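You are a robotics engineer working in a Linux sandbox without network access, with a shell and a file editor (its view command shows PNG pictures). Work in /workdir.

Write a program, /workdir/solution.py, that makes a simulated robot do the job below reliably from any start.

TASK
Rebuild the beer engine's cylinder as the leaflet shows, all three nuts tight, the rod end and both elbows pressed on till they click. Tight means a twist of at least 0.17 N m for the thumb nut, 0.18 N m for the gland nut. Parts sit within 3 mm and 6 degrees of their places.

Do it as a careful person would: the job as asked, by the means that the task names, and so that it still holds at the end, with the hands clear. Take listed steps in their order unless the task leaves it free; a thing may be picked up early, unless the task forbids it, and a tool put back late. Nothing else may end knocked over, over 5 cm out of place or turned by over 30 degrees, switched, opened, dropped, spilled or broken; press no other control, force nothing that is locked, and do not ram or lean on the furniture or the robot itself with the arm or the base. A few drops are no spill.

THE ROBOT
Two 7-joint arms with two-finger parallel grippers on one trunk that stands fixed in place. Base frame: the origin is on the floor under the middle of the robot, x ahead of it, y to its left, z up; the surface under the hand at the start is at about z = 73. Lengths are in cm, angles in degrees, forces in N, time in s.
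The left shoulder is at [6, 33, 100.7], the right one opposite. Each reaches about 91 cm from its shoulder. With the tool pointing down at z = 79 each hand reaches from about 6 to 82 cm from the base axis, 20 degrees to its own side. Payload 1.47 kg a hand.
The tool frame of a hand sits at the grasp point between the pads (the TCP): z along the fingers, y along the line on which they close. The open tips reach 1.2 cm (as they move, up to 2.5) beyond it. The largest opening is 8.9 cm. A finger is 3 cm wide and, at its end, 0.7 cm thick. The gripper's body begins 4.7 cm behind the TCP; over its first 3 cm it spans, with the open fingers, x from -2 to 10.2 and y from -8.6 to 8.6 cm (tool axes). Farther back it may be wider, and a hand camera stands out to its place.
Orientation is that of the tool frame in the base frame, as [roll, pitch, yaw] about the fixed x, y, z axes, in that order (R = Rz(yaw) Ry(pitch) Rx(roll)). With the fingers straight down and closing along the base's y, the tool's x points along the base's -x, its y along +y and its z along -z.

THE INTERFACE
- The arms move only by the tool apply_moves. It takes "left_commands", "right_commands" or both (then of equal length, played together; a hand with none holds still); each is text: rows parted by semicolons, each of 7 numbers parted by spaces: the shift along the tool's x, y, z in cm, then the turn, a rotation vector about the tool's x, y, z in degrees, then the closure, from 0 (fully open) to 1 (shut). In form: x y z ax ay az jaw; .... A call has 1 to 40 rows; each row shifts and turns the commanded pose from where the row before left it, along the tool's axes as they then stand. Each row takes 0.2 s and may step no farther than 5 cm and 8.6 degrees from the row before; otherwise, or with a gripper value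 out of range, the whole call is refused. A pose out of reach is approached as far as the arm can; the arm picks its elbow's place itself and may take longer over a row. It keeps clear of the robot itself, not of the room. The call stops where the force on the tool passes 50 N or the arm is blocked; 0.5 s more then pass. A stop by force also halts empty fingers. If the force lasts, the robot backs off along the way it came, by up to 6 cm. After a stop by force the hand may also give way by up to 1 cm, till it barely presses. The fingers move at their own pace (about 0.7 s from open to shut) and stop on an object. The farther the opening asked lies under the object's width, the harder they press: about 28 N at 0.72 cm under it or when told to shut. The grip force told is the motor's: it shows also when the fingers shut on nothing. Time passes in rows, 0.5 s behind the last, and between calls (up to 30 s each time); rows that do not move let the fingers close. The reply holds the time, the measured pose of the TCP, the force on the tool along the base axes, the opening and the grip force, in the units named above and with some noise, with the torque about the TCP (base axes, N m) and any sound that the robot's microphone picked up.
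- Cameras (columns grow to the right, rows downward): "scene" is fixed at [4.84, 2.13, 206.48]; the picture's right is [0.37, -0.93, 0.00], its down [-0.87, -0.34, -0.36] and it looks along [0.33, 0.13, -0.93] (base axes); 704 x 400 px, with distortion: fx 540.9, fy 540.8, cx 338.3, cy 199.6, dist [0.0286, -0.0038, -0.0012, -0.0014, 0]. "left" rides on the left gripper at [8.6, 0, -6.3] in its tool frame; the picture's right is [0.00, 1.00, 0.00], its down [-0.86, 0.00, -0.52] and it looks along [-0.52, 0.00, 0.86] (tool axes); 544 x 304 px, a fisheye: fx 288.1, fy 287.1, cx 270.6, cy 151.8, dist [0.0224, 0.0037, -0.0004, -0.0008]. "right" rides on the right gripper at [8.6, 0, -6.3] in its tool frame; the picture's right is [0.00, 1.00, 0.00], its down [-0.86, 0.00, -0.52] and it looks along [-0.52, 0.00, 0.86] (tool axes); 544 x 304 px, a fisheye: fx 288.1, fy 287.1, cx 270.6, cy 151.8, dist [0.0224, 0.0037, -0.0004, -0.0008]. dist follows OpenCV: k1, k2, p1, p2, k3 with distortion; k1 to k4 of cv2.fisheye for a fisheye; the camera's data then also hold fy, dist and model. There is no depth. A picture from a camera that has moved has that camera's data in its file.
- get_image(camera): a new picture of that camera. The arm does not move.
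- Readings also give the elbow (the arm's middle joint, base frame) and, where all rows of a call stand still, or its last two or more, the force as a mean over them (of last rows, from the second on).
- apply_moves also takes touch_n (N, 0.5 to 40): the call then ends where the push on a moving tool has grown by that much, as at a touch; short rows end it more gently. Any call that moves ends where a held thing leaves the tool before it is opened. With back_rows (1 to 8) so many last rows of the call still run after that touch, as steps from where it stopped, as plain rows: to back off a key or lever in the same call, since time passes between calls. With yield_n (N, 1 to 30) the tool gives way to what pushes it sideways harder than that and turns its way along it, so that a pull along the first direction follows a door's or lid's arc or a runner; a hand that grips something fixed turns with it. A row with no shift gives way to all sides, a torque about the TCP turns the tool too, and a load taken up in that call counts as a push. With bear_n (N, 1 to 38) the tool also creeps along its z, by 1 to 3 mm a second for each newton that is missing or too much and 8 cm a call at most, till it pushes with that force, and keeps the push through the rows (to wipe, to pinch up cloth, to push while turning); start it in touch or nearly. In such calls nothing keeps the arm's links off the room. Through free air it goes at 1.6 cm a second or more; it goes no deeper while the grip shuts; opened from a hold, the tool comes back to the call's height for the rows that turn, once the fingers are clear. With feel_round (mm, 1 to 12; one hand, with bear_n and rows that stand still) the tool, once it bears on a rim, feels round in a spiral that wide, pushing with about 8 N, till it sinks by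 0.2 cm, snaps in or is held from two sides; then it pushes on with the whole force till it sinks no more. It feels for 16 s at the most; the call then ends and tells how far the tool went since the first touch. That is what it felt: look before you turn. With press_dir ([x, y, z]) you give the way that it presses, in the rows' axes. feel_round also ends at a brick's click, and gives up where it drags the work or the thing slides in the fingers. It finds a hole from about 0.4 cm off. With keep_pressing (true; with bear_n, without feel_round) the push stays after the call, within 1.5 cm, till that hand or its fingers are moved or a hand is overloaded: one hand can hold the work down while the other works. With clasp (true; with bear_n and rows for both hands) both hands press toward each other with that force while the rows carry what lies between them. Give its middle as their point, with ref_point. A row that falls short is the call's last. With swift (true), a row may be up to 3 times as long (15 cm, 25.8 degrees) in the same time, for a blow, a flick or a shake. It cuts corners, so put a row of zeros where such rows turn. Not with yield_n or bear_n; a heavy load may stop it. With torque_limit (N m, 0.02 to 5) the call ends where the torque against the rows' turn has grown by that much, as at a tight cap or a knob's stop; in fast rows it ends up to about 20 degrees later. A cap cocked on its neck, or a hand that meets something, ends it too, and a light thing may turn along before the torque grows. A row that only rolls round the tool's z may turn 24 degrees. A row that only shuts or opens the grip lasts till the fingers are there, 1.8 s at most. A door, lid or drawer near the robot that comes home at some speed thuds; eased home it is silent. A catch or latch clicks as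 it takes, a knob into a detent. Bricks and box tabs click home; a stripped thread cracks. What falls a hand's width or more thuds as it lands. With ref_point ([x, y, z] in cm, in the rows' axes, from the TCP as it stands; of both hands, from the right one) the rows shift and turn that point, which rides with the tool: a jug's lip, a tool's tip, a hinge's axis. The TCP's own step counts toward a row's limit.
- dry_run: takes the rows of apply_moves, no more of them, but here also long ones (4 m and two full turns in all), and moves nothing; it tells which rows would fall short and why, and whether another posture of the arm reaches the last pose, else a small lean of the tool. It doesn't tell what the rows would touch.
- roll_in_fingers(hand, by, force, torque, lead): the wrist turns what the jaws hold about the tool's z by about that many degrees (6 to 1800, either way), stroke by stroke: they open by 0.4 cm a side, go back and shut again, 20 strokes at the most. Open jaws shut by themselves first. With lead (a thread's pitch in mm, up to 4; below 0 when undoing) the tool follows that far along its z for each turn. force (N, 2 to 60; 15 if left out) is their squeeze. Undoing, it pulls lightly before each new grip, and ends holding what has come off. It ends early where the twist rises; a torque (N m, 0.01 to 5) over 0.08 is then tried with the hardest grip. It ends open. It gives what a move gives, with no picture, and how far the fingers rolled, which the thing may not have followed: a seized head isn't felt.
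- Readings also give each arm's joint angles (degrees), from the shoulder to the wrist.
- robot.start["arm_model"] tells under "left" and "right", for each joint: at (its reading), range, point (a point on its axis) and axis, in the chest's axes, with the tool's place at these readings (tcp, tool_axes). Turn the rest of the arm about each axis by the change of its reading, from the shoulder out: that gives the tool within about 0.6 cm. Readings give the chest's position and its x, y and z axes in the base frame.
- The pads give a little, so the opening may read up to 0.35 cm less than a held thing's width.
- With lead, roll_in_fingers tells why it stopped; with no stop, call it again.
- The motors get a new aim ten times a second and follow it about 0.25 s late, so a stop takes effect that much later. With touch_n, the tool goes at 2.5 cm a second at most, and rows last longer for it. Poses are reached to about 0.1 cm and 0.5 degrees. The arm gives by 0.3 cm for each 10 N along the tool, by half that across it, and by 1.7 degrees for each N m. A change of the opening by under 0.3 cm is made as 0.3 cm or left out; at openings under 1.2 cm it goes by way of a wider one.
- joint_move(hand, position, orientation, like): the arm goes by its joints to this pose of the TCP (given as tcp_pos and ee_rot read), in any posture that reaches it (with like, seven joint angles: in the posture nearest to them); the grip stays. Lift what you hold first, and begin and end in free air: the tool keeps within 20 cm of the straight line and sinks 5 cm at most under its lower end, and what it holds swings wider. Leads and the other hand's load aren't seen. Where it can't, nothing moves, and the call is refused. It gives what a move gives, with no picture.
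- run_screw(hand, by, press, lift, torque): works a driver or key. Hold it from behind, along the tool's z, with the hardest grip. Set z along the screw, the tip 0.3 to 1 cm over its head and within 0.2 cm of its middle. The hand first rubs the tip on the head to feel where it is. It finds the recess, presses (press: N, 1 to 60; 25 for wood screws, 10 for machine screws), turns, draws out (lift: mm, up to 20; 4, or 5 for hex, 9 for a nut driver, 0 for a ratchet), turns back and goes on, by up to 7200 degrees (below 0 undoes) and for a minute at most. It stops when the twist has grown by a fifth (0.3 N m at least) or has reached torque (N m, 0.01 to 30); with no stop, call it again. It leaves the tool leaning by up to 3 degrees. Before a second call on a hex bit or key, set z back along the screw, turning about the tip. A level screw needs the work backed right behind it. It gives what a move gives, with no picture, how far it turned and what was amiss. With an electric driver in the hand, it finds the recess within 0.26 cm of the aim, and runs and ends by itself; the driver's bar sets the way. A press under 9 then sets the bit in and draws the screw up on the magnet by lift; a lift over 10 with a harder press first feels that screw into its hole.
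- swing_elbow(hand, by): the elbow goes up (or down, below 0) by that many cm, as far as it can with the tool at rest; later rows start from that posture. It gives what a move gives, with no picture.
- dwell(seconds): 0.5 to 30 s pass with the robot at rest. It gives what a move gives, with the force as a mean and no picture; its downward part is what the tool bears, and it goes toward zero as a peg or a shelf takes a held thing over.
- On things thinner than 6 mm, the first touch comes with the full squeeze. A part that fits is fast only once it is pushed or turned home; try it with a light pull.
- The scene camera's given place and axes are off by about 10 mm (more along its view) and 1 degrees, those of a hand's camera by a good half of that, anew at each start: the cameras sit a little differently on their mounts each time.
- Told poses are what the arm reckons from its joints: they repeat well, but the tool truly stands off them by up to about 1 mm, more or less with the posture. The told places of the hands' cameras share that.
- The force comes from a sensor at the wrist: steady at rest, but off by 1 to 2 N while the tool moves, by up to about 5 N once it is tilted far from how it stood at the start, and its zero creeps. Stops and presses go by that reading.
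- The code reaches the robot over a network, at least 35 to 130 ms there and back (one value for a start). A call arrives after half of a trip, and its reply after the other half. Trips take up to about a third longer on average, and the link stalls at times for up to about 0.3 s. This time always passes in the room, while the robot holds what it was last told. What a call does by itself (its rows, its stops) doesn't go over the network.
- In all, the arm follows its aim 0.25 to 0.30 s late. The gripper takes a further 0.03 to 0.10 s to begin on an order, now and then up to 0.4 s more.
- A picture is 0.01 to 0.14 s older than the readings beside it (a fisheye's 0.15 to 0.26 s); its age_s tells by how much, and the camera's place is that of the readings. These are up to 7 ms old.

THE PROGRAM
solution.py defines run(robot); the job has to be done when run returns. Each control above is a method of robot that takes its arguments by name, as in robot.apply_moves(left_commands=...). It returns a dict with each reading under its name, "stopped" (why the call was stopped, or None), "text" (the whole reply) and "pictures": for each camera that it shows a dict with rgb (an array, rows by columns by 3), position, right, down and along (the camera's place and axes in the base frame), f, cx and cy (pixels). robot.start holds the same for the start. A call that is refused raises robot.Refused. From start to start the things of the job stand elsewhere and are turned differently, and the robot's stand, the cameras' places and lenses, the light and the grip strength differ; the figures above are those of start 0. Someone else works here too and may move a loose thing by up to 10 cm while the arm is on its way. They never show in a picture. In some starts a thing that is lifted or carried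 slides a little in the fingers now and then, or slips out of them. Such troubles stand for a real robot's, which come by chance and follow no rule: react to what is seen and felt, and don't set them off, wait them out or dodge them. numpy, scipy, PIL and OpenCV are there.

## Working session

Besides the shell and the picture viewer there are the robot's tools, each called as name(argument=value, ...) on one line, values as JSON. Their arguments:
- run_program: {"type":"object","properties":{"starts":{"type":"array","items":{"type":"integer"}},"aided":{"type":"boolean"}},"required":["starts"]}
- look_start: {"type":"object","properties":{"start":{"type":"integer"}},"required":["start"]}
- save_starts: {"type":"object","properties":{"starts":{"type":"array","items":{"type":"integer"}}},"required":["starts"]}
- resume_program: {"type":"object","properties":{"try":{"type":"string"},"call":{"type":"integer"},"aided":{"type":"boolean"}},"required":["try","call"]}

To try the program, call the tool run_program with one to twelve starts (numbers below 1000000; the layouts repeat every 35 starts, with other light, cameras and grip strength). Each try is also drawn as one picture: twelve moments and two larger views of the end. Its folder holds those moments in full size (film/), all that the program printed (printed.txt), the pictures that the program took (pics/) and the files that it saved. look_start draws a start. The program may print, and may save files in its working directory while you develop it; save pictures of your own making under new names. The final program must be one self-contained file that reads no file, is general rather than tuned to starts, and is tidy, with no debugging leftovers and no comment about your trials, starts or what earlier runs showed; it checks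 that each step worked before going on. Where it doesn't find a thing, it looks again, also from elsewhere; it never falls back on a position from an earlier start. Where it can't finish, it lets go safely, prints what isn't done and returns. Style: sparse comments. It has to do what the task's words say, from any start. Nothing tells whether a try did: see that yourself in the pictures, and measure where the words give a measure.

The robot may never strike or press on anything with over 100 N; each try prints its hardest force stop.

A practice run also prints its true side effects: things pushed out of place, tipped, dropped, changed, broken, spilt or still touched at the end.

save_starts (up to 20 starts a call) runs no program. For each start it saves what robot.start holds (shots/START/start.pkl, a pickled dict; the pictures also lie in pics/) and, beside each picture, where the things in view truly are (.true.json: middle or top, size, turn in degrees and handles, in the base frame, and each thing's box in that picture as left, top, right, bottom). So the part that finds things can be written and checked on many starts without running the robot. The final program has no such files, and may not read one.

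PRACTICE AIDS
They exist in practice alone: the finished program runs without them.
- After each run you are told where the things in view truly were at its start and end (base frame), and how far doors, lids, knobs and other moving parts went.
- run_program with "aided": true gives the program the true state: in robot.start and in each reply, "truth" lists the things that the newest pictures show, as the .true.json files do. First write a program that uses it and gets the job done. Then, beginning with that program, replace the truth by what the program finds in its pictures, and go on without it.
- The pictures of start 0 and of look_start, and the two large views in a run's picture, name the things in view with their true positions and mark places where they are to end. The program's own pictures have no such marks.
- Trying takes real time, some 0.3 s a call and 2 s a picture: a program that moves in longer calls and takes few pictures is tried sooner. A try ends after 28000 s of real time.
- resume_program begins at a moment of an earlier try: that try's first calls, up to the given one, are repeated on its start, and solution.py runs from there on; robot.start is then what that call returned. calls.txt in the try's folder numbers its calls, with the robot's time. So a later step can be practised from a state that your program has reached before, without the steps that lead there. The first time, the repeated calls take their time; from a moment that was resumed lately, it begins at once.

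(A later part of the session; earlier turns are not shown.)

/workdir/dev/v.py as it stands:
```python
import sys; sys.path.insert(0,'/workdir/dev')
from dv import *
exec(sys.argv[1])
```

```bash
cd /workdir; cat dev/dv.py; cut -c1-230 runs/027_start71/notes.txt | grep -v "  fit" | head -150
```

```text
import sys,pickle,glob,os,json,time
def _load(files):
    src=''.join(open(f).read() for f in files)
    exec(compile(src,'<src>','exec'),globals())
_load(sorted(glob.glob('/workdir/src/[a-y]_*.py')))
np.set_printoptions(precision=3,suppress=True,linewidth=170)
def old_shot(d,n,mount,hand=None):
    c=pickle.load(open(f'/workdir/{d}/{n}.pkl','rb'))
    if hand is None: hand=min(HANDS,key=lambda h:norm(c[h+'_pose'][0]-c['position']))
    s=Shot(c,mount,frame(*c[hand+'_pose']),c[hand+'_open']); s.raw=c; s.name=n; return s
def draw(sights,x,sc=4,pad=12,box=None,dots=True):
    shot=sights[0].shot
    for s in sights: s.outline(x)
    uv=np.vstack([s.uv for s in sights])
    if box is None:
        lo=np.maximum(uv.min(0)-pad,0).astype(int); hi=np.minimum(uv.max(0)+pad,shot.size).astype(int)
    else: lo,hi=np.array(box[:2]),np.array(box[2:])
    im=shot.rgb[lo[1]:hi[1],lo[0]:hi[0],::-1]
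    if sc>20: sc=sc/max(im.shape[:2])
    im=cv2.resize(im,None,fx=sc,fy=sc,interpolation=cv2.INTER_CUBIC)
    if dots:
      for p in uv: cv2.circle(im,tuple(np.round(((p-lo+.5)*sc-.5)*16).astype(int)),16,(255,0,255),-1,cv2.LINE_AA,4)
    return np.ascontiguousarray(im[::-1,::-1]) if shot.fisheye else im
def tile(ims,width=1900,out='/tmp/m.png',labels=None):
    rows=[[]];w=0
    for i,im in enumerate(ims):
        im=np.ascontiguousarray(im)
        if labels: cv2.putText(im,str(labels[i]),(3,13),0,0.45,(0,0,0),3);cv2.putText(im,str(labels[i]),(3,13),0,0.45,(0,255,255),1)
        if w+im.shape[1]>width and rows[-1]: rows.append([]);w=0
        rows[-1].append(im);w+=im.shape[1]
    R=[]
    for r in rows:
        h=max(i.shape[0] for i in r); R.append(np.hstack([np.pad(i,((0,h-i.shape[0]),(0,2),(0,0))) for i in r]))
    W=max(r.shape[1] for r in R)
    cv2.imwrite(out,np.vstack([np.pad(r,((0,2),(0,W-r.shape[1]),(0,0))) for r in R]))
def measure(items,x0,spread,names,reaches=(5,4,3,2,2,1.5,1.5,1.5)):
    """items: (shot, solids(x), relative(x)); dimensions are parameters too."""
    class S(Sight):
        def __init__(s,shot,f,rel,clear=False,masked=True): Sight.__init__(s,shot,None,rel,clear=clear,masked=masked); s.f=f
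        def outline(s,x):
            s.solids=s.f(x); Sight.outline(s,x); s.x0=x.copy()
            s.eye=inv(s.relative(x))[:3,3]; s.step=max(0.08,3.0*norm(s.eye)/s.shot.focal[0])
            s.allP=np.vstack([q.edges(s.eye,s.step)[0] for q in s.solids])
            from scipy.spatial import cKDTree
            s.idx=cKDTree(s.allP).query(s.P)[1] if len(s.P) else np.zeros(0,int)
        def misses(s,x):
            P=np.vstack([q.edges(s.eye,s.step)[0] for q in s.f(x)])
            if len(P)!=len(s.allP):
                P2=np.vstack([q.edges(s.eye,s.step)[0] for q in s.f(2*s.x0-x)])
                P=2*s.allP-P2 if len(P2)==len(s.allP) else s.allP
            return ((s.shot.lens(carry(s.relative(x),P[s.idx]))-s.target)*s.normal).sum(1)
    ss=[S(*i) for i in items]
    f=Fit(ss,x0,spread,reaches)
    print(' '.join(f'{n}={v:.3f}({e:.3f})' for n,v,e in zip(names,f.x,f.error) if e>0)); print('share',np.round(f.shares,2))
    return f,ss
class Pm:
    def __init__(s,/,**k): s.names=list(k); s.x0=[v[0] for v in k.values()]; s.sp=[v[1] for v in k.values()]
    def __call__(s,x):
        class O: pass
        o=O(); o.__dict__.update(zip(s.names,x)); return o

if os.path.exists('/tmp/m.png'): os.remove('/tmp/m.png')

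def pose_of(r,h): return frame(r[h+'_tcp_pos'],Rotation.from_euler('xyz',r[h+'_ee_rot'],degrees=True).as_matrix())
def rundir(k):
    return sorted(glob.glob(f'/workdir/runs/*_start{k}'))[-1] if isinstance(k,int) else glob.glob(f'/workdir/runs/{k}*')[0]
def load_log(k): return pickle.load(open(rundir(k)+'/log.pkl','rb'))
def log_shots(log,mounts=None):
    mounts=mounts or {h:np.zeros(6) for h in HANDS+('scene',)}
    out=[];last=log[0][2]
    for i,(name,kw,r) in enumerate(log):
        if isinstance(r,dict) and 'left_tcp_pos' in r: last=r
        if name=='get_image':
            c=kw['camera']
            s=Shot(r['pictures'][c],mounts[c]) if c=='scene' else Shot(r['pictures'][c],mounts[c],pose_of(last,c),last[c+'_opening'])
            s.cam=c;s.call=i;s.truth=r.get('truth'); out.append(s)
    return out
def survey_data(k):
    f=f'/tmp/sv_{k}.pkl'
    log=pickle.load(open(sorted(glob.glob(f'/workdir/runs/*_start{k}'))[0]+'/log.pkl','rb'))
    if os.path.exists(f):
        mounts,base=pickle.load(open(f,'rb')); shots=log_shots(log,mounts)
    else:
        shots=log_shots(log); base=pickle.load(open('/tmp/fix.pkl','rb'))[k%35]; base[2,3]=73
        mounts={'scene':np.zeros(6)}
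        for h in HANDS:
            m=[s for s in shots if s.cam==h]
            if m: base=calibrate(m,base).pose; mounts[h]=m[0].mount
        pickle.dump((mounts,base),open(f,'wb')); shots=log_shots(log,mounts)
    st=log[0][2]; truth={}
    for r in [st]+[r for n,_,r in log if n=='get_image']:
        tr=r.get('truth') or []
        for t in (tr if isinstance(tr,list) else sum(tr.values(),[])): truth[(t['name'],tuple(t['centre']))]=t
    return [s for s in shots if s.cam!='scene'],base,[t for t in truth.values() if 'stopper' not in t['name']],[s for s in shots if s.cam=='scene']
def show_fits(k,lo=0,hi=10**9,sc=380,tags=None,plain=False):
    log=load_log(k); b,fits=pickle.load(open(rundir(k)+'/fits.pkl','rb')); ims=[];labs=[]
    for n,tag,call,uv,share in fits:
        if not lo<=n<=hi or (tags and tag not in tags) or call<=b: continue
        r=log[call-b][2]; rgb=list(r['pictures'].values())[0]['rgb']
        l=np.maximum(uv.min(0)-25,0).astype(int); h=np.minimum(uv.max(0)+25,(544,304)).astype(int)
        im=(255*(rgb[l[1]:h[1],l[0]:h[0],::-1]/255.)**0.75).astype(np.uint8); f=sc/max(im.shape[:2])
        im=cv2.resize(im,None,fx=f,fy=f,interpolation=cv2.INTER_CUBIC)
        if not plain:
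          for p in uv: cv2.circle(im,tuple(np.round(((p-l+.5)*f-.5)*16).astype(int)),14,(255,0,255),-1,cv2.LINE_AA,4)
        ims.append(im[::-1,::-1]); labs.append(f'{call} {tag} {share:.2f}')
    tile(ims,labels=labs)
def show_pics(k,calls=None,lo=0,hi=10**9,f=0.85):
    log=load_log(k); b,_=pickle.load(open(rundir(k)+'/fits.pkl','rb')); ims=[];labs=[]
    for i,(n,kw,r) in enumerate(log):
        if n=='get_image' and (i+b in calls if calls else lo<=i+b<=hi):
            im=(255*(list(r['pictures'].values())[0]['rgb'][...,::-1]/255.)**0.75).astype(np.uint8)
            im=cv2.resize(im,None,fx=f,fy=f,interpolation=cv2.INTER_CUBIC)
            ims.append(im if kw['camera']=='scene' else im[::-1,::-1]); labs.append(i+b)
    tile(ims,labels=labs)
def truths(k,name,lo=0,hi=10**9):
    log=load_log(k); b,_=pickle.load(open(rundir(k)+'/fits.pkl','rb')); last=None
    for i,(n,kw,r) in enumerate(log):
        if isinstance(r,dict) and lo<=i+b<=hi:
            t=[(t['centre'],t['yaw'],t['tilt']) for t in r.get('truth') or [] if t['name'].endswith(name)]
            if t and t!=last: print(i+b,n,t); last=t
def calls(k,lo,hi,h='left'):
    log=load_log(k); b,_=pickle.load(open(rundir(k)+'/fits.pkl','rb'))
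    for i,(n,kw,r) in enumerate(log):
        if not lo<=i+b<=hi: continue
        if n=='get_image': print(i+b,'pic',kw['camera']); continue
        if isinstance(r,str): print(i+b,n,'REFUSED',r); continue
        rows=(kw.get(h+'_commands') or '').split(';')
        print(i+b,n[:5],len(rows),{a:(round(v,2) if isinstance(v,float) else v) for a,v in kw.items() if 'commands' not in a} or '',np.round(r[h+'_tcp_pos'],2),np.round(r[h+'_ee_rot'],1),'op',r[h+'_opening'],r[h+'_grasp_force'],'F',r[h+'_wrist_force'],'M',r[h+'_moment'],'STOP' if r.get('stopped') else '')
def run_state(k):
    fs=glob.glob(rundir(k)+'/state_*.pkl') or glob.glob('/workdir/runs/009*/state_survey.pkl')
    return pickle.load(open(fs[0],'rb'))
def run_shots(k,st=None):
    st=st or run_state(k); log=load_log(k); b,_=pickle.load(open(rundir(k)+'/fits.pkl','rb'))
    m={h['name']:h['mount'] for h in st['hands']}; m['scene']=np.zeros(6)
    return {s.call+b:s for s in log_shots(log,m)}, {h['name']:h['base'] for h in st['hands']}
[38] == state 00
[38] # lower_seal
[38] move barrel seal left p0 w0.9 s3.7 
[47] close True 0.97 28.0 err [0.09 0.05 0.11] tilt 0/0
[49]   ~ heard: thud | stopped in row 15: the held thing left the tool; the commanded pose is now the measured one
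[49] !! lower_seal: the left hand was stopped on its way: stopped in row 15 (left hand): the held thing left the tool; the commanded pose is now the measured one
[58] sought [('barrel seal', array([-20.2,  13.1,   0.2]), 1, '(-20.0,13.3,0.0-0.7 y-30 t180)')]
[59] move barrel seal left p0 w0.9 s3.7 
[67] close True 0.92 27.8 err [0.05 0.07 0.09] tilt 180/0
[70] hold err [ 0.06  0.1  -0.02] tilt 179/0
[73]   ~ stopped in row 7: TOUCH
[73] lower 0.21 [0.16 0.09 0.35] err [ 0.03  0.07 -0.01] tilt 179/0
[81]   ~ stopped in row 13: TOUCH
[94] press True 0.22:3 0.07:4 -0.00:7 -0.04:10 -0.05:13 -0.06:15 -0.04:10 -0.03:7 -0.05:4 -0.04:4 -0.01:2 -0.00:3 -0.00:0 
[97] seated barrel seal (0.2,-0.0,3.2-3.9 y61 t180) saw [-0.02  0.05 -0.  ] tilt 0 yaw 0.0 merit 0.79 n 259
[97] == state 01
[97] # valve
[97] move inlet valve right p30 w1.4 s2.2 
[106] close True 1.4 18.9 err [0.01 0.   0.06] tilt 2/2
[109] hold err [-0.02 -0.07  0.13] tilt 0/2
[113]   ~ stopped in row 9: TOUCH
[113] lower 1.05 [ 1.26  0.77 -0.98] err [-0.02 -0.    0.07] tilt 1/0
[127] press True 1.04:5 0.90:9 0.71:13 0.51:16 0.18:18 0.00:17 -0.01:13 -0.01:9 -0.01:6 -0.01:5 -0.01:4 -0.01:3 -0.01:2 -0.01:2 err [-0.04 -0.07  0.03] tilt 1/1
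[130] seated inlet valve (0.1,-0.0,1.9-4.8 y-113 t0) saw [-0.04  0.   -0.06] tilt 1 yaw -0.0 merit 0.83 n 62
[130] == state 02
[130] # barrel
[130] move barrel left p0 w5.4 s4.3 
[139] close True 5.41 23.1 err [ 0.05  0.01 -0.22] tilt 0/1
[142] hold err [ 0.03 -0.06 -0.08] tilt 1/0
[145]   ~ stopped in row 8: TOUCH
[145] lower 0.56 [0.45 0.53 1.3 ] err [ 0.04 -0.04 -0.15] tilt 1/0
[157] press True 0.02:1 -0.00:5 -0.02:6 -0.02:10 -0.02:13 -0.02:17 -0.03:10 -0.03:6 -0.02:4 -0.01:3 -0.01:3 -0.01:1 err [ 0.06 -0.01 -0.06] tilt 0/0
[166] press True 0.07:5 0.05:9 0.04:12 0.04:14 0.04:10 0.03:6 0.04:4 0.04:4 0.04:2 err [ 0.04 -0.03 -0.03] tilt 0/0
[169] seated barrel (0.1,-0.1,3.3-15.0 y13 t0) saw [ 0.07 -0.02  0.02] tilt 1 yaw 0.0 merit 0.33 n 270
[169] == state 03
[169] # piston
[169] move piston left p0 w1.0 s4.3 
[177] close True 0.99 27.8 err [ 0.09  0.09 -0.  ] tilt 0/0
[180] hold err [-1.7   0.96 -2.15] tilt 13/0
[183]   ~ stopped in row 32: TOUCH
[183] lower 2.03 [0.4  0.04 1.17] err [-2.41  0.85 -1.96] tilt 16/0
[186] seated piston (-11.1,17.4,-2.2-5.0 y-14 t95) saw [-0.32  0.49  0.23] tilt 3 yaw 0.0 merit 0.13 n 189
[186] == state 04
[186] # flap
[186] move piston flap left p0 w3.4 s4.1 
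[194] close True 3.29 7.1 err [0.02 0.1  0.01] tilt 0/0
[197] hold err [-0.01  0.01 -0.05] tilt 0/0
[202] lower 12.92 [-0.01  0.    0.09] err [-0.02 -0.01 -0.06] tilt 0/0
[203]   ~ heard: thud
[205] seated piston flap (-0.1,-0.7,2.7-6.7 y43 t54) saw [ 0.   -0.    0.01] tilt 0 yaw 0.0 merit 0.10 n 59
[205] == state 05
[205] # upper_seal
[205] move barrel seal left p50 w0.6 s1.8 
[213] close True 0.48 26.1 err [-0.06  0.29  0.17] tilt 1/0
[216] hold err [-0.02 -0.05 -0.23] tilt 2/3
[221]   ~ stopped in row 30: TOUCH
[221] lower 0.82 [ 0.18 -0.08  0.39] err [-0.03  0.05 -0.16] tilt 3/0
[222]   ~ the left tool went since the first touch: [0.23, 0.09, -0.01]
[222] feel [63.75 17.   90.88] [ 0.87 -0.14  7.7 ] err [-0.01  0.03 -0.15] tilt 2/0
[227] hold err [ 0.02 -0.   -0.2 ] tilt 2/0
[232]   ~ stopped in row 29: TOUCH
[232] lower 0.85 [-0.27  0.24  0.75] err [ 0.06 -0.   -0.21] tilt 2/0
[233]   ~ the left tool went since the first touch: [0.22, 0.11, 0.0]
[233] feel [63.84 16.98 90.88] [0.21 0.06 7.89] err [ 0.04  0.04 -0.18] tilt 2/0
[239] hold err [-0.02  0.08 -0.22] tilt 2/0
[244]   ~ stopped in row 29: TOUCH
[244] lower 0.85 [-0.19 -0.04  0.64] err [ 0.05  0.05 -0.19] tilt 2/0
[245]   ~ the left tool went since the first touch: [0.27, 0.08, 0.0]
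[245] feel [63.8  16.9  90.88] [ 0.22 -0.27  7.92] err [ 0.08  0.08 -0.17] tilt 2/0
[249] !! upper_seal: the barrel seal does not go in
[253] hold err [ 0.05  0.06 -0.2 ] tilt 2/0
[256]   ~ stopped in row 4: TOUCH
[256] lower 0.23 [ 0.2  -0.18  0.25] err [ 0.04  0.01 -0.22] tilt 2/0
[259] move barrel seal left p50 w0.6 s2.1 
[266]   ~ stopped in row 13: TOUCH
[267] close True 0.44 25.9 err [-0.03  0.34  0.08] tilt 2/0
[270] hold err [0.07 0.12 0.1 ] tilt 3/1
[275]   ~ stopped in row 35: TOUCH
[275] lower 0.21 [ 0.34  0.02 -0.64] err [0.11 0.13 0.25] tilt 2/0
[284]   ~ stopped in row 13: TOUCH
[298] press True 0.42:5 -0.01:5 -0.02:7 -0.02:9 -0.03:11 -0.04:13 -0.05:16 -0.04:13 -0.03:8 -0.02:6 -0.01:5 0.00:4 0.00:3 0.01:3 
[299]   ~ stopped in row 2: the held thing left the tool; the commanded pose is now the measured one
[301] seated barrel seal (0.1,-0.0,14.4-15.1 y176 t0) saw [-0.01 -0.01  0.  ] tilt 1 yaw 0.0 merit 0.90 n 233
[301] == state 06
[301] # top_end
[301] move top end right p30 w2.6 s3.4 
[309] close True 2.6 25.6 err [ 0.   -0.09  0.05] tilt 0/0
[312] hold err [ 0.09 -0.03 -0.12] tilt 2/0
[317]   ~ stopped in row 25: TOUCH
[317] lower 2.82 [-0.09 -0.06  2.22] err [ 0.06 -0.05 -0.14] tilt 2/0
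[318]   ~ the right tool went since the first touch: [-0.04, 0.13, -2.68] | stopped in row 2: it sank and bears again, or is held from two sides; the commanded pose is now the measured one
[318] feel [60.4  17.21 93.38] [-0.87 -0.32  4.17] err [ 0.05 -0.07 -0.08] tilt 2/3
[320]   ~ stopped in row 5: TOUCH
[320] lower 0.09 [0.11 0.14 2.22] err [-0.    0.05 -0.11] tilt 1/0
[333] press True 0.09:4 0.08:6 0.06:8 0.06:11 0.06:12 0.05:14 0.05:11 0.05:9 0.06:6 0.05:5 0.06:5 0.06:3 0.07:0 err [-0.02  0.03 -0.09] tilt 0/0
[336] seated top end (-1.3,0.1,15.1-19.5 y-90 t0) saw [ 0.12  0.06 -0.01] tilt 1 yaw 0.1 merit 0.75 n 347
[336] == state 07
[336] # first_nut
[336] move thumb nut left p0 w2.4 s4.1 
[345] close True 2.48 24.3 err [0.21 0.02 0.01] tilt 0/0
[348] hold err [ 0.04 -0.02 -0.08] tilt 0/1
[353]   ~ stopped in row 11: TOUCH
[353] lower 0.11 [ 0.22 -0.3   0.19] err [ 0.04  0.03 -0.09] tilt 0/0
[365] wind False 462 twist 0.01 err [-0.03  0.03 -0.15] tilt 0/0
[367] caught True
[399] wind False 1806 twist 0.02 err [-0.03  0.02  0.02] tilt 0/0
[402] seated thumb nut (0.1,5.0,16.7-18.5 y34 t0) saw [-0.    0.01  0.07] tilt 1 yaw -0.0 merit 0.77 n 88
[402] == state 08
[402] # second_nut
[402] move thumb nut left p30 w2.4 s3.3 
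[414] sought [('thumb nut', array([  9.5, -12.6,   1.1]), 1, '(9.6,-12.5,0.0-1.8 y-165 t0)')]
[414] move thumb nut left p0 w2.4 s4.2 
[422] close True 2.39 22.5 err [0.2  0.12 0.01] tilt 0/0
[425] hold err [ 0.03 -0.06  0.07] tilt 0/0
[428]   ~ stopped in row 6: TOUCH
[428] lower 0.66 [-0.07  0.05  0.18] err [ 0.07 -0.05  0.06] tilt 0/0
[429]   ~ the left tool went since the first touch: [-0.1, 0.01, -0.71] | stopped in row 2: it sank and bears again, or is held from two sides; the commanded pose is now the measured one
[429] feel [60.73 12.01 93.17] [-2.4   1.06  6.03] err [ 0.08 -0.02  0.07] tilt 0/0
[442] wind False 462 twist -0.00 err [-0.01  0.01 -0.05] tilt 0/0
[444] caught True
[509]   ~ stopped in row 7: the held thing left the tool; the commanded pose is now the measured one
[509] !! second_nut: the thumb nut has left the fingers
[544] sought [('thumb nut', array([-16.8,   7. ,   0.9]), 2, '(0.1,5.0,16.7-18.5 y34 t0)')]
[545] move thumb nut left p10 w2.4 s2.3 
[555] sought [('thumb nut', array([-11.3,  10.8,   1.2]), 101, '(0.1,5.0,16.7-18.5 y34 t0)')]
[555] !! second_nut: no grip for the thumb nut
[557] !! second_nut: no grip for the thumb nut
[559] !! second_nut: no grip for the thumb nut
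[559] Traceback (most recent call last):
  File "solution.py", line 2384, in run
    _run(r)
    ~~~~^^^
  File "solution.py", line 2262, in run
    cell.do(name, step)
    ~~~~~~~^^^^^^^^^^^^
  File "solution.py", line 2239, in do
    step(part)
    ~~~~^^^^^^
  File "solution.py", line 2144, in second_nut
    self.thumb_nut(part, -TIE_APART, 3400)
    ~~~~~~~~~~~~~~^^^^^^^^^^^^^^^^^^^^^^^^
  File "solution.py", line 2133, in thumb_nut
    move, goal = self.deliver(part, self.nut_seat(y, 17.05))
                 ~~~~~~~~~~~~^^^^^^^^^^^^^^^^^^^^^^^^^^^^^^^
  File "solution.py", line 1864, in deliver
    move = self.next_move(part, seat)
  File "solution.py", line 2309, in new
    r = old(self, *a, **k)
  File "solution.py", line 1646, in next_move
    raise Trouble(f"no grip for the {part.name}")
```

```bash
cd /workdir; cut -c1-230 runs/027_start81/notes.txt | head -80; ls runs/027_start81 runs/027_start81/film
```

```text
[38] == state 00
[38] # lower_seal
[38] move barrel seal left p0 w0.9 s3.7 
[42]   fit refit [-0.05  0.06  0.03 -0.47 -1.55  0.  ] n 261 share 0.93
[42]   fit refit [-0.06  0.06 -0.   -0.01 -0.04  0.  ] n 259 share 0.93
[44]   fit refit [-0.02  0.02  0.02 -0.05 -0.53  0.  ] n 274 share 0.86
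[44]   fit refit [-0.03  0.02 -0.   -0.01 -0.03  0.  ] n 274 share 0.83
[44]   fit refit [ 0.03 -0.01  0.04 -0.07 -0.92  0.  ] n 537 share 0.87
[44]   fit refit [ 0.01 -0.01 -0.   -0.02 -0.06  0.  ] n 531 share 0.85
[47] close True 0.89 27.6 err [-0.04 -0.05  0.09] tilt 0/0
[50]   fit look_at_hold [-0.02 -0.01 -0.   -0.06  0.  ] n 233 share 0.80
[50]   fit look_at_hold [-0.05 -0.02  0.04 -0.49  0.  ] n 230 share 0.80
[50] hold err [-0.02 -0.09  0.02] tilt 0/0
[50]   fit look_at_seat [ 0.03  0.08 -0.06  0.04] n 845 share 0.71
[55]   ~ stopped in row 7: TOUCH
[55] lower 0.28 [-1.05  0.52  2.02] err [-0.05 -0.07  0.02] tilt 0/1
[60]   fit look_at_seat [-0.    0.03  0.02 -0.12] n 889 share 0.73
[63]   ~ stopped in row 15: TOUCH
[75]   ~ stopped in row 2: the held thing left the tool; the commanded pose is now the measured one
[75] press True 0.14:3 0.07:5 0.04:6 -0.09:7 -0.09:10 -0.10:12 -0.11:15 -0.09:10 -0.08:7 -0.08:6 -0.07:5 -0.04:1 
[78]   fit look_at_seat [-0.02  0.    0.02 -0.12] n 887 share 0.72
[78]   fit seated [ 0.04 -0.03 -0.03 -0.27 -0.69  0.  ] n 241 share 0.74
[78] seated barrel seal (0.0,0.0,3.2-4.0 y57 t1) saw [-0.03 -0.04 -0.03] tilt 1 yaw -0.0 merit 0.77 n 241
[78] == state 01
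[78] # valve
[78] move inlet valve left p0 w1.4 s3.8 
[81]   fit refit [-0.06 -0.01  0.01 -0.69  1.32  0.  ] n 59 share 0.90
[81]   fit refit [-0.05 -0.01  0.   -0.    0.    0.  ] n 61 share 0.89
[83]   fit refit [-0.12  0.33 -0.   -0.71  0.73  0.  ] n 73 share 0.15
[83]   fit refit [ 0.14  0.04 -0.   -0.    0.    0.  ] n 75 share 0.14
[90] sought [('inlet valve', array([-5. , 24.1,  1. ]), 104, '(-5.0,24.1,-0.9-3.2 y-0 t111)')]
[90] !! valve: no grip for the inlet valve
[92] !! valve: no grip for the inlet valve
[94] !! valve: no grip for the inlet valve
[96] !! valve: no grip for the inlet valve
[96] Traceback (most recent call last):
  File "solution.py", line 2384, in run
    _run(r)
    ~~~~^^^
  File "solution.py", line 2262, in run
    cell.do(name, step)
    ~~~~~~~^^^^^^^^^^^^
  File "solution.py", line 2239, in do
    step(part)
    ~~~~^^^^^^
  File "solution.py", line 2094, in valve
    self.put(part, seat_at(1.8, [FLOOR], force=24))
    ~~~~~~~~^^^^^^^^^^^^^^^^^^^^^^^^^^^^^^^^^^^^^^^
  File "solution.py", line 2070, in put
    move, goal = self.deliver(part, seat)
                 ~~~~~~~~~~~~^^^^^^^^^^^^
  File "solution.py", line 1864, in deliver
    move = self.next_move(part, seat)
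  File "solution.py", line 2309, in new
    r = old(self, *a, **k)
  File "solution.py", line 1646, in next_move
    raise Trouble(f"no grip for the {part.name}")
<run_path>.Trouble: no grip for the inlet valve

[96] !! <run_path>.Trouble: no grip for the inlet valve
[96] !! real 216 cpu 49
runs/027_start81:
calls.txt
film
film.png
fits.pkl
log.pkl
notes.txt
pics
printed.txt
solution.py
state_00.pkl
state_01.pkl

runs/027_start81/film:
00_0s.png
01_13s.png
02_26s.png
03_40s.png
04_55s.png
05_87s.png
06_108s.png
07_126s.png
08_141s.png
09_158s.png
10_182s.png
11_200s.png
```

```bash
cd /workdir; python3 dev/v.py "
calls(71,174,187,'left'); truths(71,'piston',170,190)
print()
calls(71,500,513,'left'); truths(71,'thumb nut',400,520)
show_pics(71,[173,175,180,186,197,205],f=1.1)"; sed -n '/^\[177\]/,/^\[186\] seated/p' runs/027_start71/notes.txt | cut -c1-200
```

```text
174 pic left
175 apply 2  [60.04 33.87 96.77] [180.    0.    0.1] op 3.56 0.0 F [-0.1, 0.1, 0.5] M [-0.01, 0.0, 0.0] 
176 apply 14 {'touch_n': 4} [60.1  33.9  93.16] [180.    0.    0.1] op 3.52 0.1 F [0.0, 0.0, 0.5] M [0.0, 0.01, 0.01] 
177 apply 1  [60.1  33.89 93.16] [180.    0.    0.1] op 0.99 27.8 F [-0.2, 0.0, 0.5] M [-0.02, -0.02, 0.01] 
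178 apply 7  [60.09 33.91 96.11] [180.    0.    0.1] op 0.99 27.6 F [-0.1, 0.0, -0.9] M [0.0, -0.01, -0.01] 
179 apply 13  [ 60.79  16.93 109.91] [-180.     0.   -14.7] op 0.99 27.6 F [-0.4, 0.2, -1.0] M [0.03, 0.01, 0.01] 
180 pic left
181 apply 2  [ 60.74  16.85 108.94] [-180.     0.   -14.7] op 0.99 28.3 F [-0.4, 0.0, -0.9] M [0.03, 0.03, 0.0] 
182 apply 3  [ 60.74  16.86 108.94] [-180.     0.   -14.7] op 0.99 28.0 F [-0.3, 0.2, -0.7] M [0.02, 0.03, 0.0] 
183 apply 40 {'touch_n': 3} [60.67 16.93 98.42] [-179.9   -0.1  -14.7] op 0.99 28.1 F [0.1, 0.2, 0.4] M [0.03, -0.02, -0.01] STOP
184 apply 1  [60.67 16.93 98.42] [-179.9   -0.1  -14.7] op 1.61 0.1 F [0.0, -0.1, 0.5] M [0.01, 0.01, 0.0] 
185 apply 10  [ 60.71  16.89 105.44] [-179.9   -0.1  -14.7] op 1.61 0.0 F [0.0, 0.0, 0.5] M [0.0, 0.01, -0.01] 
186 pic left
187 apply 1  [ 60.7   16.89 105.43] [-179.9   -0.1  -14.7] op 4.53 0.1 F [0.1, -0.1, 0.5] M [0.01, 0.03, -0.01] 
170 apply_moves [([60.2, 34.0, 83.5], -117.0, 0)]
178 apply_moves [([60.3, 34.0, 84.1], -116.0, 0)]
179 apply_moves [([59.1, 17.9, 98.1], -130.0, 13)]
181 apply_moves [([58.8, 17.8, 97.2], -130.0, 14)]
183 apply_moves [([58.3, 17.8, 86.8], -129.0, 16)]
184 apply_moves [([50.2, 34.1, 75.0], -9.0, 90)]
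185 apply_moves [([49.6, 34.4, 74.4], -14.0, 95)]

500 apply 12 {'torque_limit': 0.15} [60.78 11.92 92.62] [ 179.9   -0.2 -131.7] op 2.48 23.9 F [-15.9, -12.3, 1.3] M [-0.15, 0.28, 0.02] 
501 apply 7 {'swift': True} [60.66 11.98 92.69] [180.    0.1 -48.2] op 2.44 27.9 F [-19.7, -10.9, 4.1] M [-0.16, 0.55, -0.03] 
502 apply 12 {'torque_limit': 0.15} [60.84 11.98 92.67] [ 179.8    0.  -131.7] op 2.44 27.6 F [-16.5, -12.6, 2.9] M [-0.04, 0.29, 0.01] 
503 apply 7 {'swift': True} [60.76 11.97 92.62] [179.8  -0.1 -48.3] op 2.48 23.3 F [-18.2, -12.4, 3.1] M [-0.13, 0.42, -0.03] 
504 apply 12 {'torque_limit': 0.15} [60.96 12.14 92.57] [ 179.9   -0.1 -131.8] op 2.39 27.3 F [-13.3, -12.9, 0.6] M [0.0, 0.34, 0.01] 
505 apply 7 {'swift': True} [60.83 11.88 92.69] [-180.    -0.1  -48.3] op 2.39 22.4 F [-15.1, -13.9, 2.0] M [-0.15, 0.37, 0.01] 
506 apply 12 {'torque_limit': 0.15} [60.69 11.85 92.67] [-179.7   -0.3 -131.9] op 2.39 23.0 F [-16.9, -15.1, 2.3] M [-0.09, 0.32, 0.02] 
507 apply 7 {'swift': True} [60.84 11.89 92.68] [180.   -0.5 -48. ] op 2.39 27.3 F [-13.2, -15.6, 1.2] M [-0.18, 0.36, 0.01] 
508 apply 12 {'torque_limit': 0.15} [60.67 11.82 92.59] [ 180.    -0.1 -132. ] op 2.39 27.5 F [-15.7, -17.1, 0.1] M [-0.26, 0.35, 0.02] 
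509 apply 7 {'swift': True} [62.29 14.39 92.74] [-178.    -0.2  -45.9] op 1.52 0.0 F [3.3, 0.7, 0.1] M [0.1, 0.04, 0.03] STOP
510 apply 3  [62.36 14.46 92.76] [-178.    -0.2  -45.8] op 1.47 0.1 F [3.9, 1.2, 0.3] M [0.11, 0.04, 0.04] 
511 apply 1  [62.4  14.78 92.67] [-177.7   -0.2  -45.5] op 3.52 0.0 F [4.4, 4.5, -0.4] M [0.15, 0.05, 0.03] 
512 apply 5 {'touch_n': 10} [62.05 14.14 95.69] [-178.3   -0.1  -46.2] op 3.47 0.0 F [0.5, -0.5, 0.1] M [0.07, 0.08, 0.0] 
513 apply 15  [ 57.1    9.78 102.57] [-180.    -9.8 -138.5] op 3.47 0.1 F [0.5, -0.6, 0.2] M [0.09, 0.08, -0.03] 
400 apply_moves [([60.8, 22.0, 90.6], 34.0, 0), ([76.6, 10.4, 73.9], -164.0, 0)]
406 apply_moves [([60.8, 22.0, 90.6], 34.0, 0), ([70.4, 4.6, 73.9], -165.0, 0)]
423 apply_moves [([60.8, 22.0, 90.6], 34.0, 0), ([70.3, 4.6, 76.9], -165.0, 0)]
424 apply_moves [([60.8, 22.0, 90.6], 34.0, 0), ([60.8, 11.9, 93.4], 135.0, 0)]
426 apply_moves [([60.8, 22.0, 90.6], 34.0, 0), ([60.9, 12.0, 92.3], 135.0, 0)]
428 apply_moves [([60.8, 22.0, 90.6], 34.0, 0), ([60.9, 12.0, 91.7], 135.0, 0)]
429 apply_moves [([60.8, 22.0, 90.6], 34.0, 0), ([60.8, 12.0, 91.0], 135.0, 0)]
431 apply_moves [([60.8, 22.0, 90.6], 34.0, 0), ([60.8, 12.0, 91.1], 135.0, 0)]
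432 apply_moves [([60.8, 22.0, 90.6], 34.0, 0), ([60.8, 12.0, 91.0], 93.0, 0)]
434 apply_moves [([60.8, 22.0, 90.6], 34.0, 0), ([60.8, 12.0, 90.9], 9.0, 0)]
436 apply_moves [([60.8, 22.0, 90.6], 34.0, 0), ([60.8, 12.0, 90.9], -75.0, 0)]
437 apply_moves [([60.8, 22.0, 90.6], 34.0, 0), ([60.8, 12.0, 90.9], -73.0, 0)]
438 apply_moves [([60.8, 22.0, 90.6], 34.0, 0), ([60.8, 12.0, 90.9], -157.0, 0)]
439 apply_moves [([60.8, 22.0, 90.6], 34.0, 0), ([60.8, 12.0, 90.9], -152.0, 0)]
440 apply_moves [([60.8, 22.0, 90.6], 34.0, 0), ([60.8, 12.0, 90.9], 124.0, 0)]
441 apply_moves [([60.8, 22.0, 90.6], 34.0, 0), ([60.8, 12.0, 90.9], 136.0, 0)]
442 apply_moves [([60.8, 22.0, 90.6], 34.0, 0), ([60.8, 12.0, 90.9], 52.0, 0)]
445 apply_moves [([60.8, 22.0, 90.6], 34.0, 0), ([60.8, 12.0, 90.9], 87.0, 0)]
446 apply_moves [([60.8, 22.0, 90.6], 34.0, 0), ([60.8, 12.0, 90.8], 4.0, 0)]
447 apply_moves [([60.8, 22.0, 90.6], 34.0, 0), ([60.8, 12.0, 90.9], 40.0, 0)]
448 apply_moves [([60.8, 22.0, 90.6], 34.0, 0), ([60.8, 12.0, 90.8], -44.0, 0)]
449 apply_moves [([60.8, 22.0, 90.6], 34.0, 0), ([60.8, 12.0, 90.8], -2.0, 0)]
450 apply_moves [([60.8, 22.0, 90.6], 34.0, 0), ([60.8, 12.0, 90.8], -85.0, 0)]
451 apply_moves [([60.8, 22.0, 90.6], 34.0, 0), ([60.8, 12.0, 90.8], -31.0, 0)]
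452 apply_moves [([60.8, 22.0, 90.6], 34.0, 0), ([60.8, 12.0, 90.8], -115.0, 0)]
453 apply_moves [([60.8, 22.0, 90.6], 34.0, 0), ([60.8, 12.0, 90.8], -60.0, 0)]
454 apply_moves [([60.8, 22.0, 90.6], 34.0, 0), ([60.8, 12.0, 90.8], -145.0, 0)]
455 apply_moves [([60.8, 22.0, 90.6], 34.0, 0), ([60.8, 12.0, 90.8], -90.0, 0)]
456 apply_moves [([60.8, 22.0, 90.6], 34.0, 0), ([60.8, 12.0, 90.8], -175.0, 0)]
457 apply_moves [([60.8, 22.0, 90.6], 34.0, 0), ([60.8, 12.0, 90.8], -104.0, 0)]
458 apply_moves [([60.8, 22.0, 90.6], 34.0, 0), ([60.8, 12.0, 90.8], 173.0, 0)]
459 apply_moves [([60.8, 22.0, 90.6], 34.0, 0), ([60.8, 12.0, 90.8], -106.0, 0)]
460 apply_moves [([60.8, 22.0, 90.6], 34.0, 0), ([60.8, 12.0, 90.8], 171.0, 0)]
461 apply_moves [([60.8, 22.0, 90.6], 34.0, 0), ([60.8, 12.0, 90.8], -95.0, 0)]
462 apply_moves [([60.8, 22.0, 90.6], 34.0, 0), ([60.8, 12.0, 90.8], -178.0, 0)]
463 apply_moves [([60.8, 22.0, 90.6], 34.0, 0), ([60.8, 12.0, 90.8], -89.0, 0)]
464 apply_moves [([60.8, 22.0, 90.6], 34.0, 0), ([60.8, 12.0, 90.8], -174.0, 0)]
465 apply_moves [([60.8, 22.0, 90.6], 34.0, 0), ([60.8, 12.0, 90.8], -85.0, 0)]
466 apply_moves [([60.8, 22.0, 90.6], 34.0, 0), ([60.8, 12.0, 90.8], -169.0, 0)]
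467 apply_moves [([60.8, 22.0, 90.6], 34.0, 0), ([60.8, 12.0, 90.8], -82.0, 0)]
468 apply_moves [([60.8, 22.0, 90.6], 34.0, 0), ([60.8, 12.0, 90.8], -166.0, 0)]
469 apply_moves [([60.8, 22.0, 90.6], 34.0, 0), ([60.8, 12.0, 90.8], -62.0, 0)]
470 apply_moves [([60.8, 22.0, 90.6], 34.0, 0), ([60.8, 12.0, 90.8], -146.0, 0)]
471 apply_moves [([60.8, 22.0, 90.6], 34.0, 0), ([60.8, 12.0, 90.8], -38.0, 0)]
472 apply_moves [([60.8, 22.0, 90.6], 34.0, 0), ([60.8, 12.0, 90.8], -120.0, 0)]
473 apply_moves [([60.8, 22.0, 90.6], 34.0, 0), ([60.8, 12.0, 90.8], -12.0, 0)]
474 apply_moves [([60.8, 22.0, 90.6], 34.0, 0), ([60.8, 12.0, 90.8], -96.0, 0)]
475 apply_moves [([60.8, 22.0, 90.6], 34.0, 0), ([60.8, 12.0, 90.8], 5.0, 0)]
476 apply_moves [([60.8, 22.0, 90.6], 34.0, 0), ([60.8, 12.0, 90.8], -79.0, 0)]
477 apply_moves [([60.8, 22.0, 90.6], 34.0, 0), ([60.8, 12.0, 90.8], 28.0, 0)]
478 apply_moves [([60.8, 22.0, 90.6], 34.0, 0), ([60.8, 12.0, 90.8], -56.0, 0)]
479 apply_moves [([60.8, 22.0, 90.6], 34.0, 0), ([60.8, 12.0, 90.9], 55.0, 0)]
480 apply_moves [([60.8, 22.0, 90.6], 34.0, 0), ([60.8, 12.0, 90.8], -29.0, 0)]
481 apply_moves [([60.8, 22.0, 90.6], 34.0, 0), ([60.8, 12.0, 90.9], 89.0, 0)]
482 apply_moves [([60.8, 22.0, 90.6], 34.0, 0), ([60.8, 12.0, 90.8], 5.0, 0)]
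483 apply_moves [([60.8, 22.0, 90.6], 34.0, 0), ([60.8, 12.0, 90.9], 122.0, 0)]
484 apply_moves [([60.8, 22.0, 90.6], 34.0, 0), ([60.8, 12.0, 90.9], 37.0, 0)]
485 apply_moves [([60.8, 22.0, 90.6], 34.0, 0), ([60.8, 12.0, 90.9], 155.0, 0)]
486 apply_moves [([60.8, 22.0, 90.6], 34.0, 0), ([60.8, 12.0, 90.9], 65.0, 0)]
487 apply_moves [([60.8, 22.0, 90.6], 34.0, 0), ([60.8, 12.0, 90.9], -174.0, 0)]
488 apply_moves [([60.8, 22.0, 90.6], 34.0, 0), ([60.8, 12.0, 90.9], 95.0, 0)]
489 apply_moves [([60.8, 22.0, 90.6], 34.0, 0), ([60.8, 12.0, 90.9], -134.0, 0)]
490 apply_moves [([60.8, 22.0, 90.6], 34.0, 0), ([60.8, 12.0, 90.9], 151.0, 0)]
491 apply_moves [([60.8, 22.0, 90.6], 34.0, 0), ([60.8, 12.0, 90.9], -88.0, 0)]
492 apply_moves [([60.8, 22.0, 90.6], 34.0, 0), ([60.8, 12.0, 90.9], -174.0, 0)]
493 apply_moves [([60.8, 22.0, 90.6], 34.0, 0), ([60.8, 12.0, 90.9], -58.0, 0)]
494 apply_moves [([60.8, 22.0, 90.6], 34.0, 0), ([60.8, 12.0, 90.9], -144.0, 0)]
495 apply_moves [([60.8, 22.0, 90.6], 34.0, 0), ([60.8, 12.0, 90.9], -25.0, 0)]
496 apply_moves [([60.8, 22.0, 90.6], 34.0, 0), ([60.8, 12.0, 90.9], -116.0, 0)]
497 apply_moves [([60.8, 22.0, 90.6], 34.0, 0), ([60.8, 12.0, 90.9], 13.0, 0)]
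498 apply_moves [([60.8, 22.0, 90.6], 34.0, 0), ([60.8, 12.0, 90.9], -86.0, 0)]
499 apply_moves [([60.8, 22.0, 90.6], 34.0, 0), ([60.8, 12.0, 91.0], 42.0, 0)]
500 apply_moves [([60.8, 22.0, 90.6], 34.0, 0), ([60.8, 12.0, 90.9], -41.0, 0)]
501 apply_moves [([60.8, 22.0, 90.6], 34.0, 0), ([60.8, 12.0, 91.0], 89.0, 0)]
502 apply_moves [([60.8, 22.0, 90.6], 34.0, 0), ([60.8, 12.0, 90.9], 5.0, 0)]
503 apply_moves [([60.8, 22.0, 90.6], 34.0, 0), ([60.8, 12.0, 91.0], 130.0, 1)]
504 apply_moves [([60.8, 22.0, 90.6], 34.0, 0), ([60.8, 12.0, 90.9], 34.0, 0)]
505 apply_moves [([60.8, 22.0, 90.6], 34.0, 0), ([60.8, 12.0, 91.0], 176.0, 1)]
506 apply_moves [([60.8, 22.0, 90.6], 34.0, 0), ([60.8, 12.0, 91.0], 92.0, 0)]
507 apply_moves [([60.8, 22.0, 90.6], 34.0, 0), ([60.8, 12.0, 91.0], -125.0, 2)]
508 apply_moves [([60.8, 22.0, 90.6], 34.0, 0), ([60.8, 12.0, 91.0], 152.0, 0)]
509 apply_moves [([60.8, 22.0, 90.6], 34.0, 0), ([60.8, 12.0, 90.9], -19.0, 0)]
511 apply_moves [([60.8, 22.0, 90.6], 34.0, 0), ([60.8, 12.0, 90.9], -15.0, 0)]
[177] close True 0.99 27.8 err [ 0.09  0.09 -0.  ] tilt 0/0
[180]   fit look_at_hold [-0.  0. -0. -0.  0.] n 195 share 0.20
[180]   fit look_at_hold [ 0.07 -0.    0.1  -1.92  0.  ] n 197 share 0.25
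[180] hold err [-1.7   0.96 -2.15] tilt 13/0
[180]   fit look_at_seat [ 0.03 -0.01 -0.    0.05] n 417 share 0.82
[183]   ~ stopped in row 32: TOUCH
[183] lower 2.03 [0.4  0.04 1.17] err [-2.41  0.85 -1.96] tilt 16/0
[186]   fit look_at_seat [-0.01  0.01  0.    0.02] n 522 share 0.82
[186]   fit seated [-0.    0.    0.22 -3.04 -1.01  0.  ] n 189 share 0.18
[186] seated piston (-11.1,17.4,-2.2-5.0 y-14 t95) saw [-0.32  0.49  0.23] tilt 3 yaw 0.0 merit 0.13 n 189
```

View /tmp/m.png

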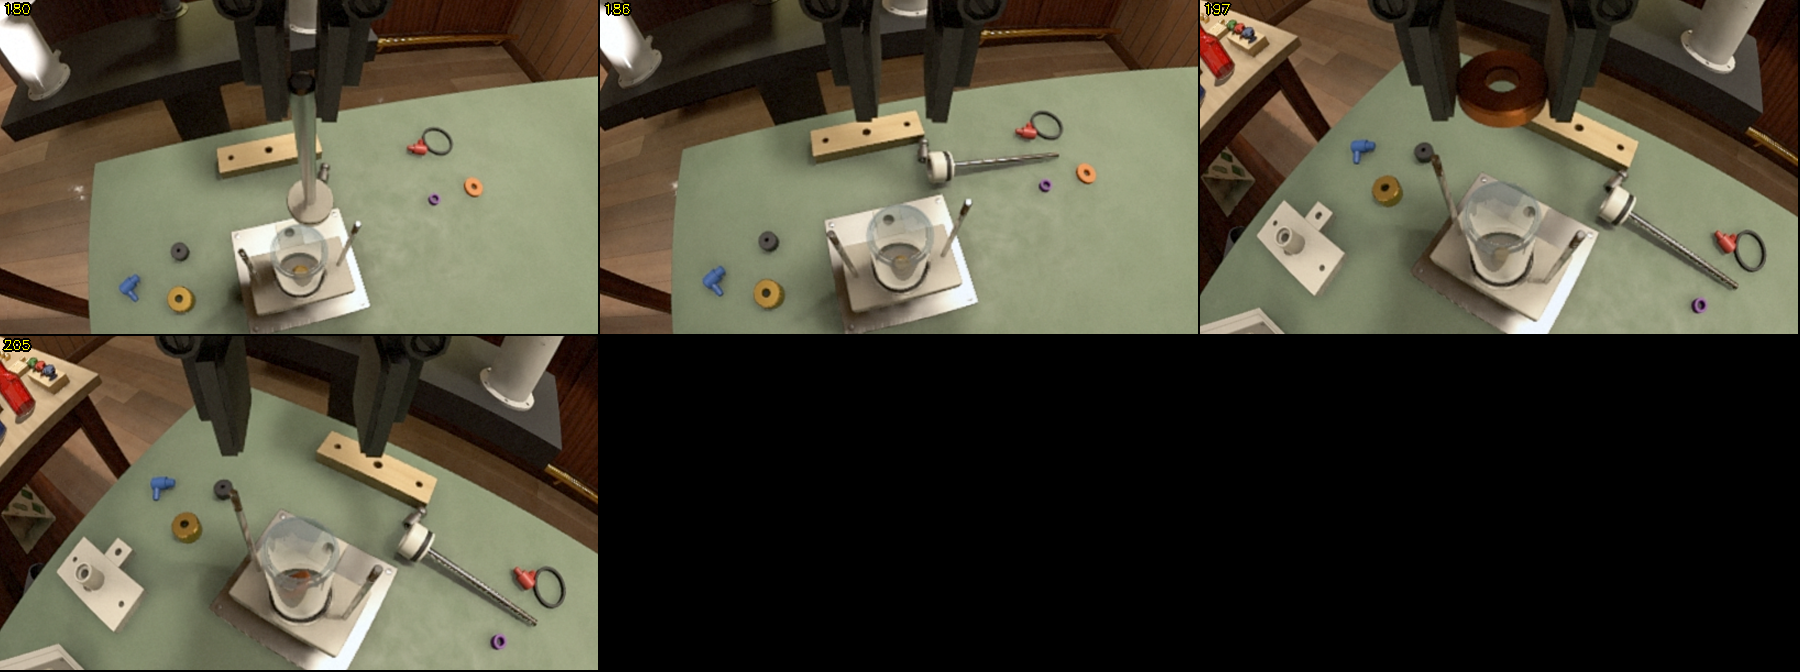

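```bash
cd /workdir; python3 dev/v.py "
calls(81,78,86,'left'); truths(81,'inlet valve',70,90)
show_pics(81,[81,83,86,88],f=1.5)"; grep -i -E "moved|someone|slid|slip" runs/02[47]*/printed.txt | head -20
```

```text
78 pic left
79 apply 1  [65.85  7.05 87.98] [-179.8    0.    60. ] op 2.57 0.1 F [0.2, -0.3, 0.0] M [0.04, 0.03, 0.01] 
80 apply 17  [58.06 36.59 84.3 ] [-179.2   -0.9   30. ] op 2.57 0.1 F [0.1, -0.1, -0.1] M [0.01, -0.01, 0.0] 
81 pic left
82 apply 4  [58.14 36.75 80.98] [-179.9    0.1   30. ] op 2.57 0.1 F [0.0, 0.1, -0.2] M [0.0, -0.01, 0.01] 
83 pic left
84 apply 3  [58.08 36.57 84.24] [-179.1   -0.9   30.1] op 2.57 0.0 F [0.1, 0.1, 0.0] M [0.0, 0.01, 0.01] 
85 apply 24  [ 55.1   30.48 102.66] [-179.8  -10.1 -116. ] op 2.57 0.0 F [0.8, -0.3, 0.0] M [0.06, 0.12, -0.02] 
86 pic left
70 apply_moves [([58.1, 36.8, 74.4], 73.0, 0)]
82 apply_moves [([60.8, 31.1, 74.2], -2.0, 112)]
83 get_image [([60.8, 31.1, 74.1], 0.0, 111)]
```

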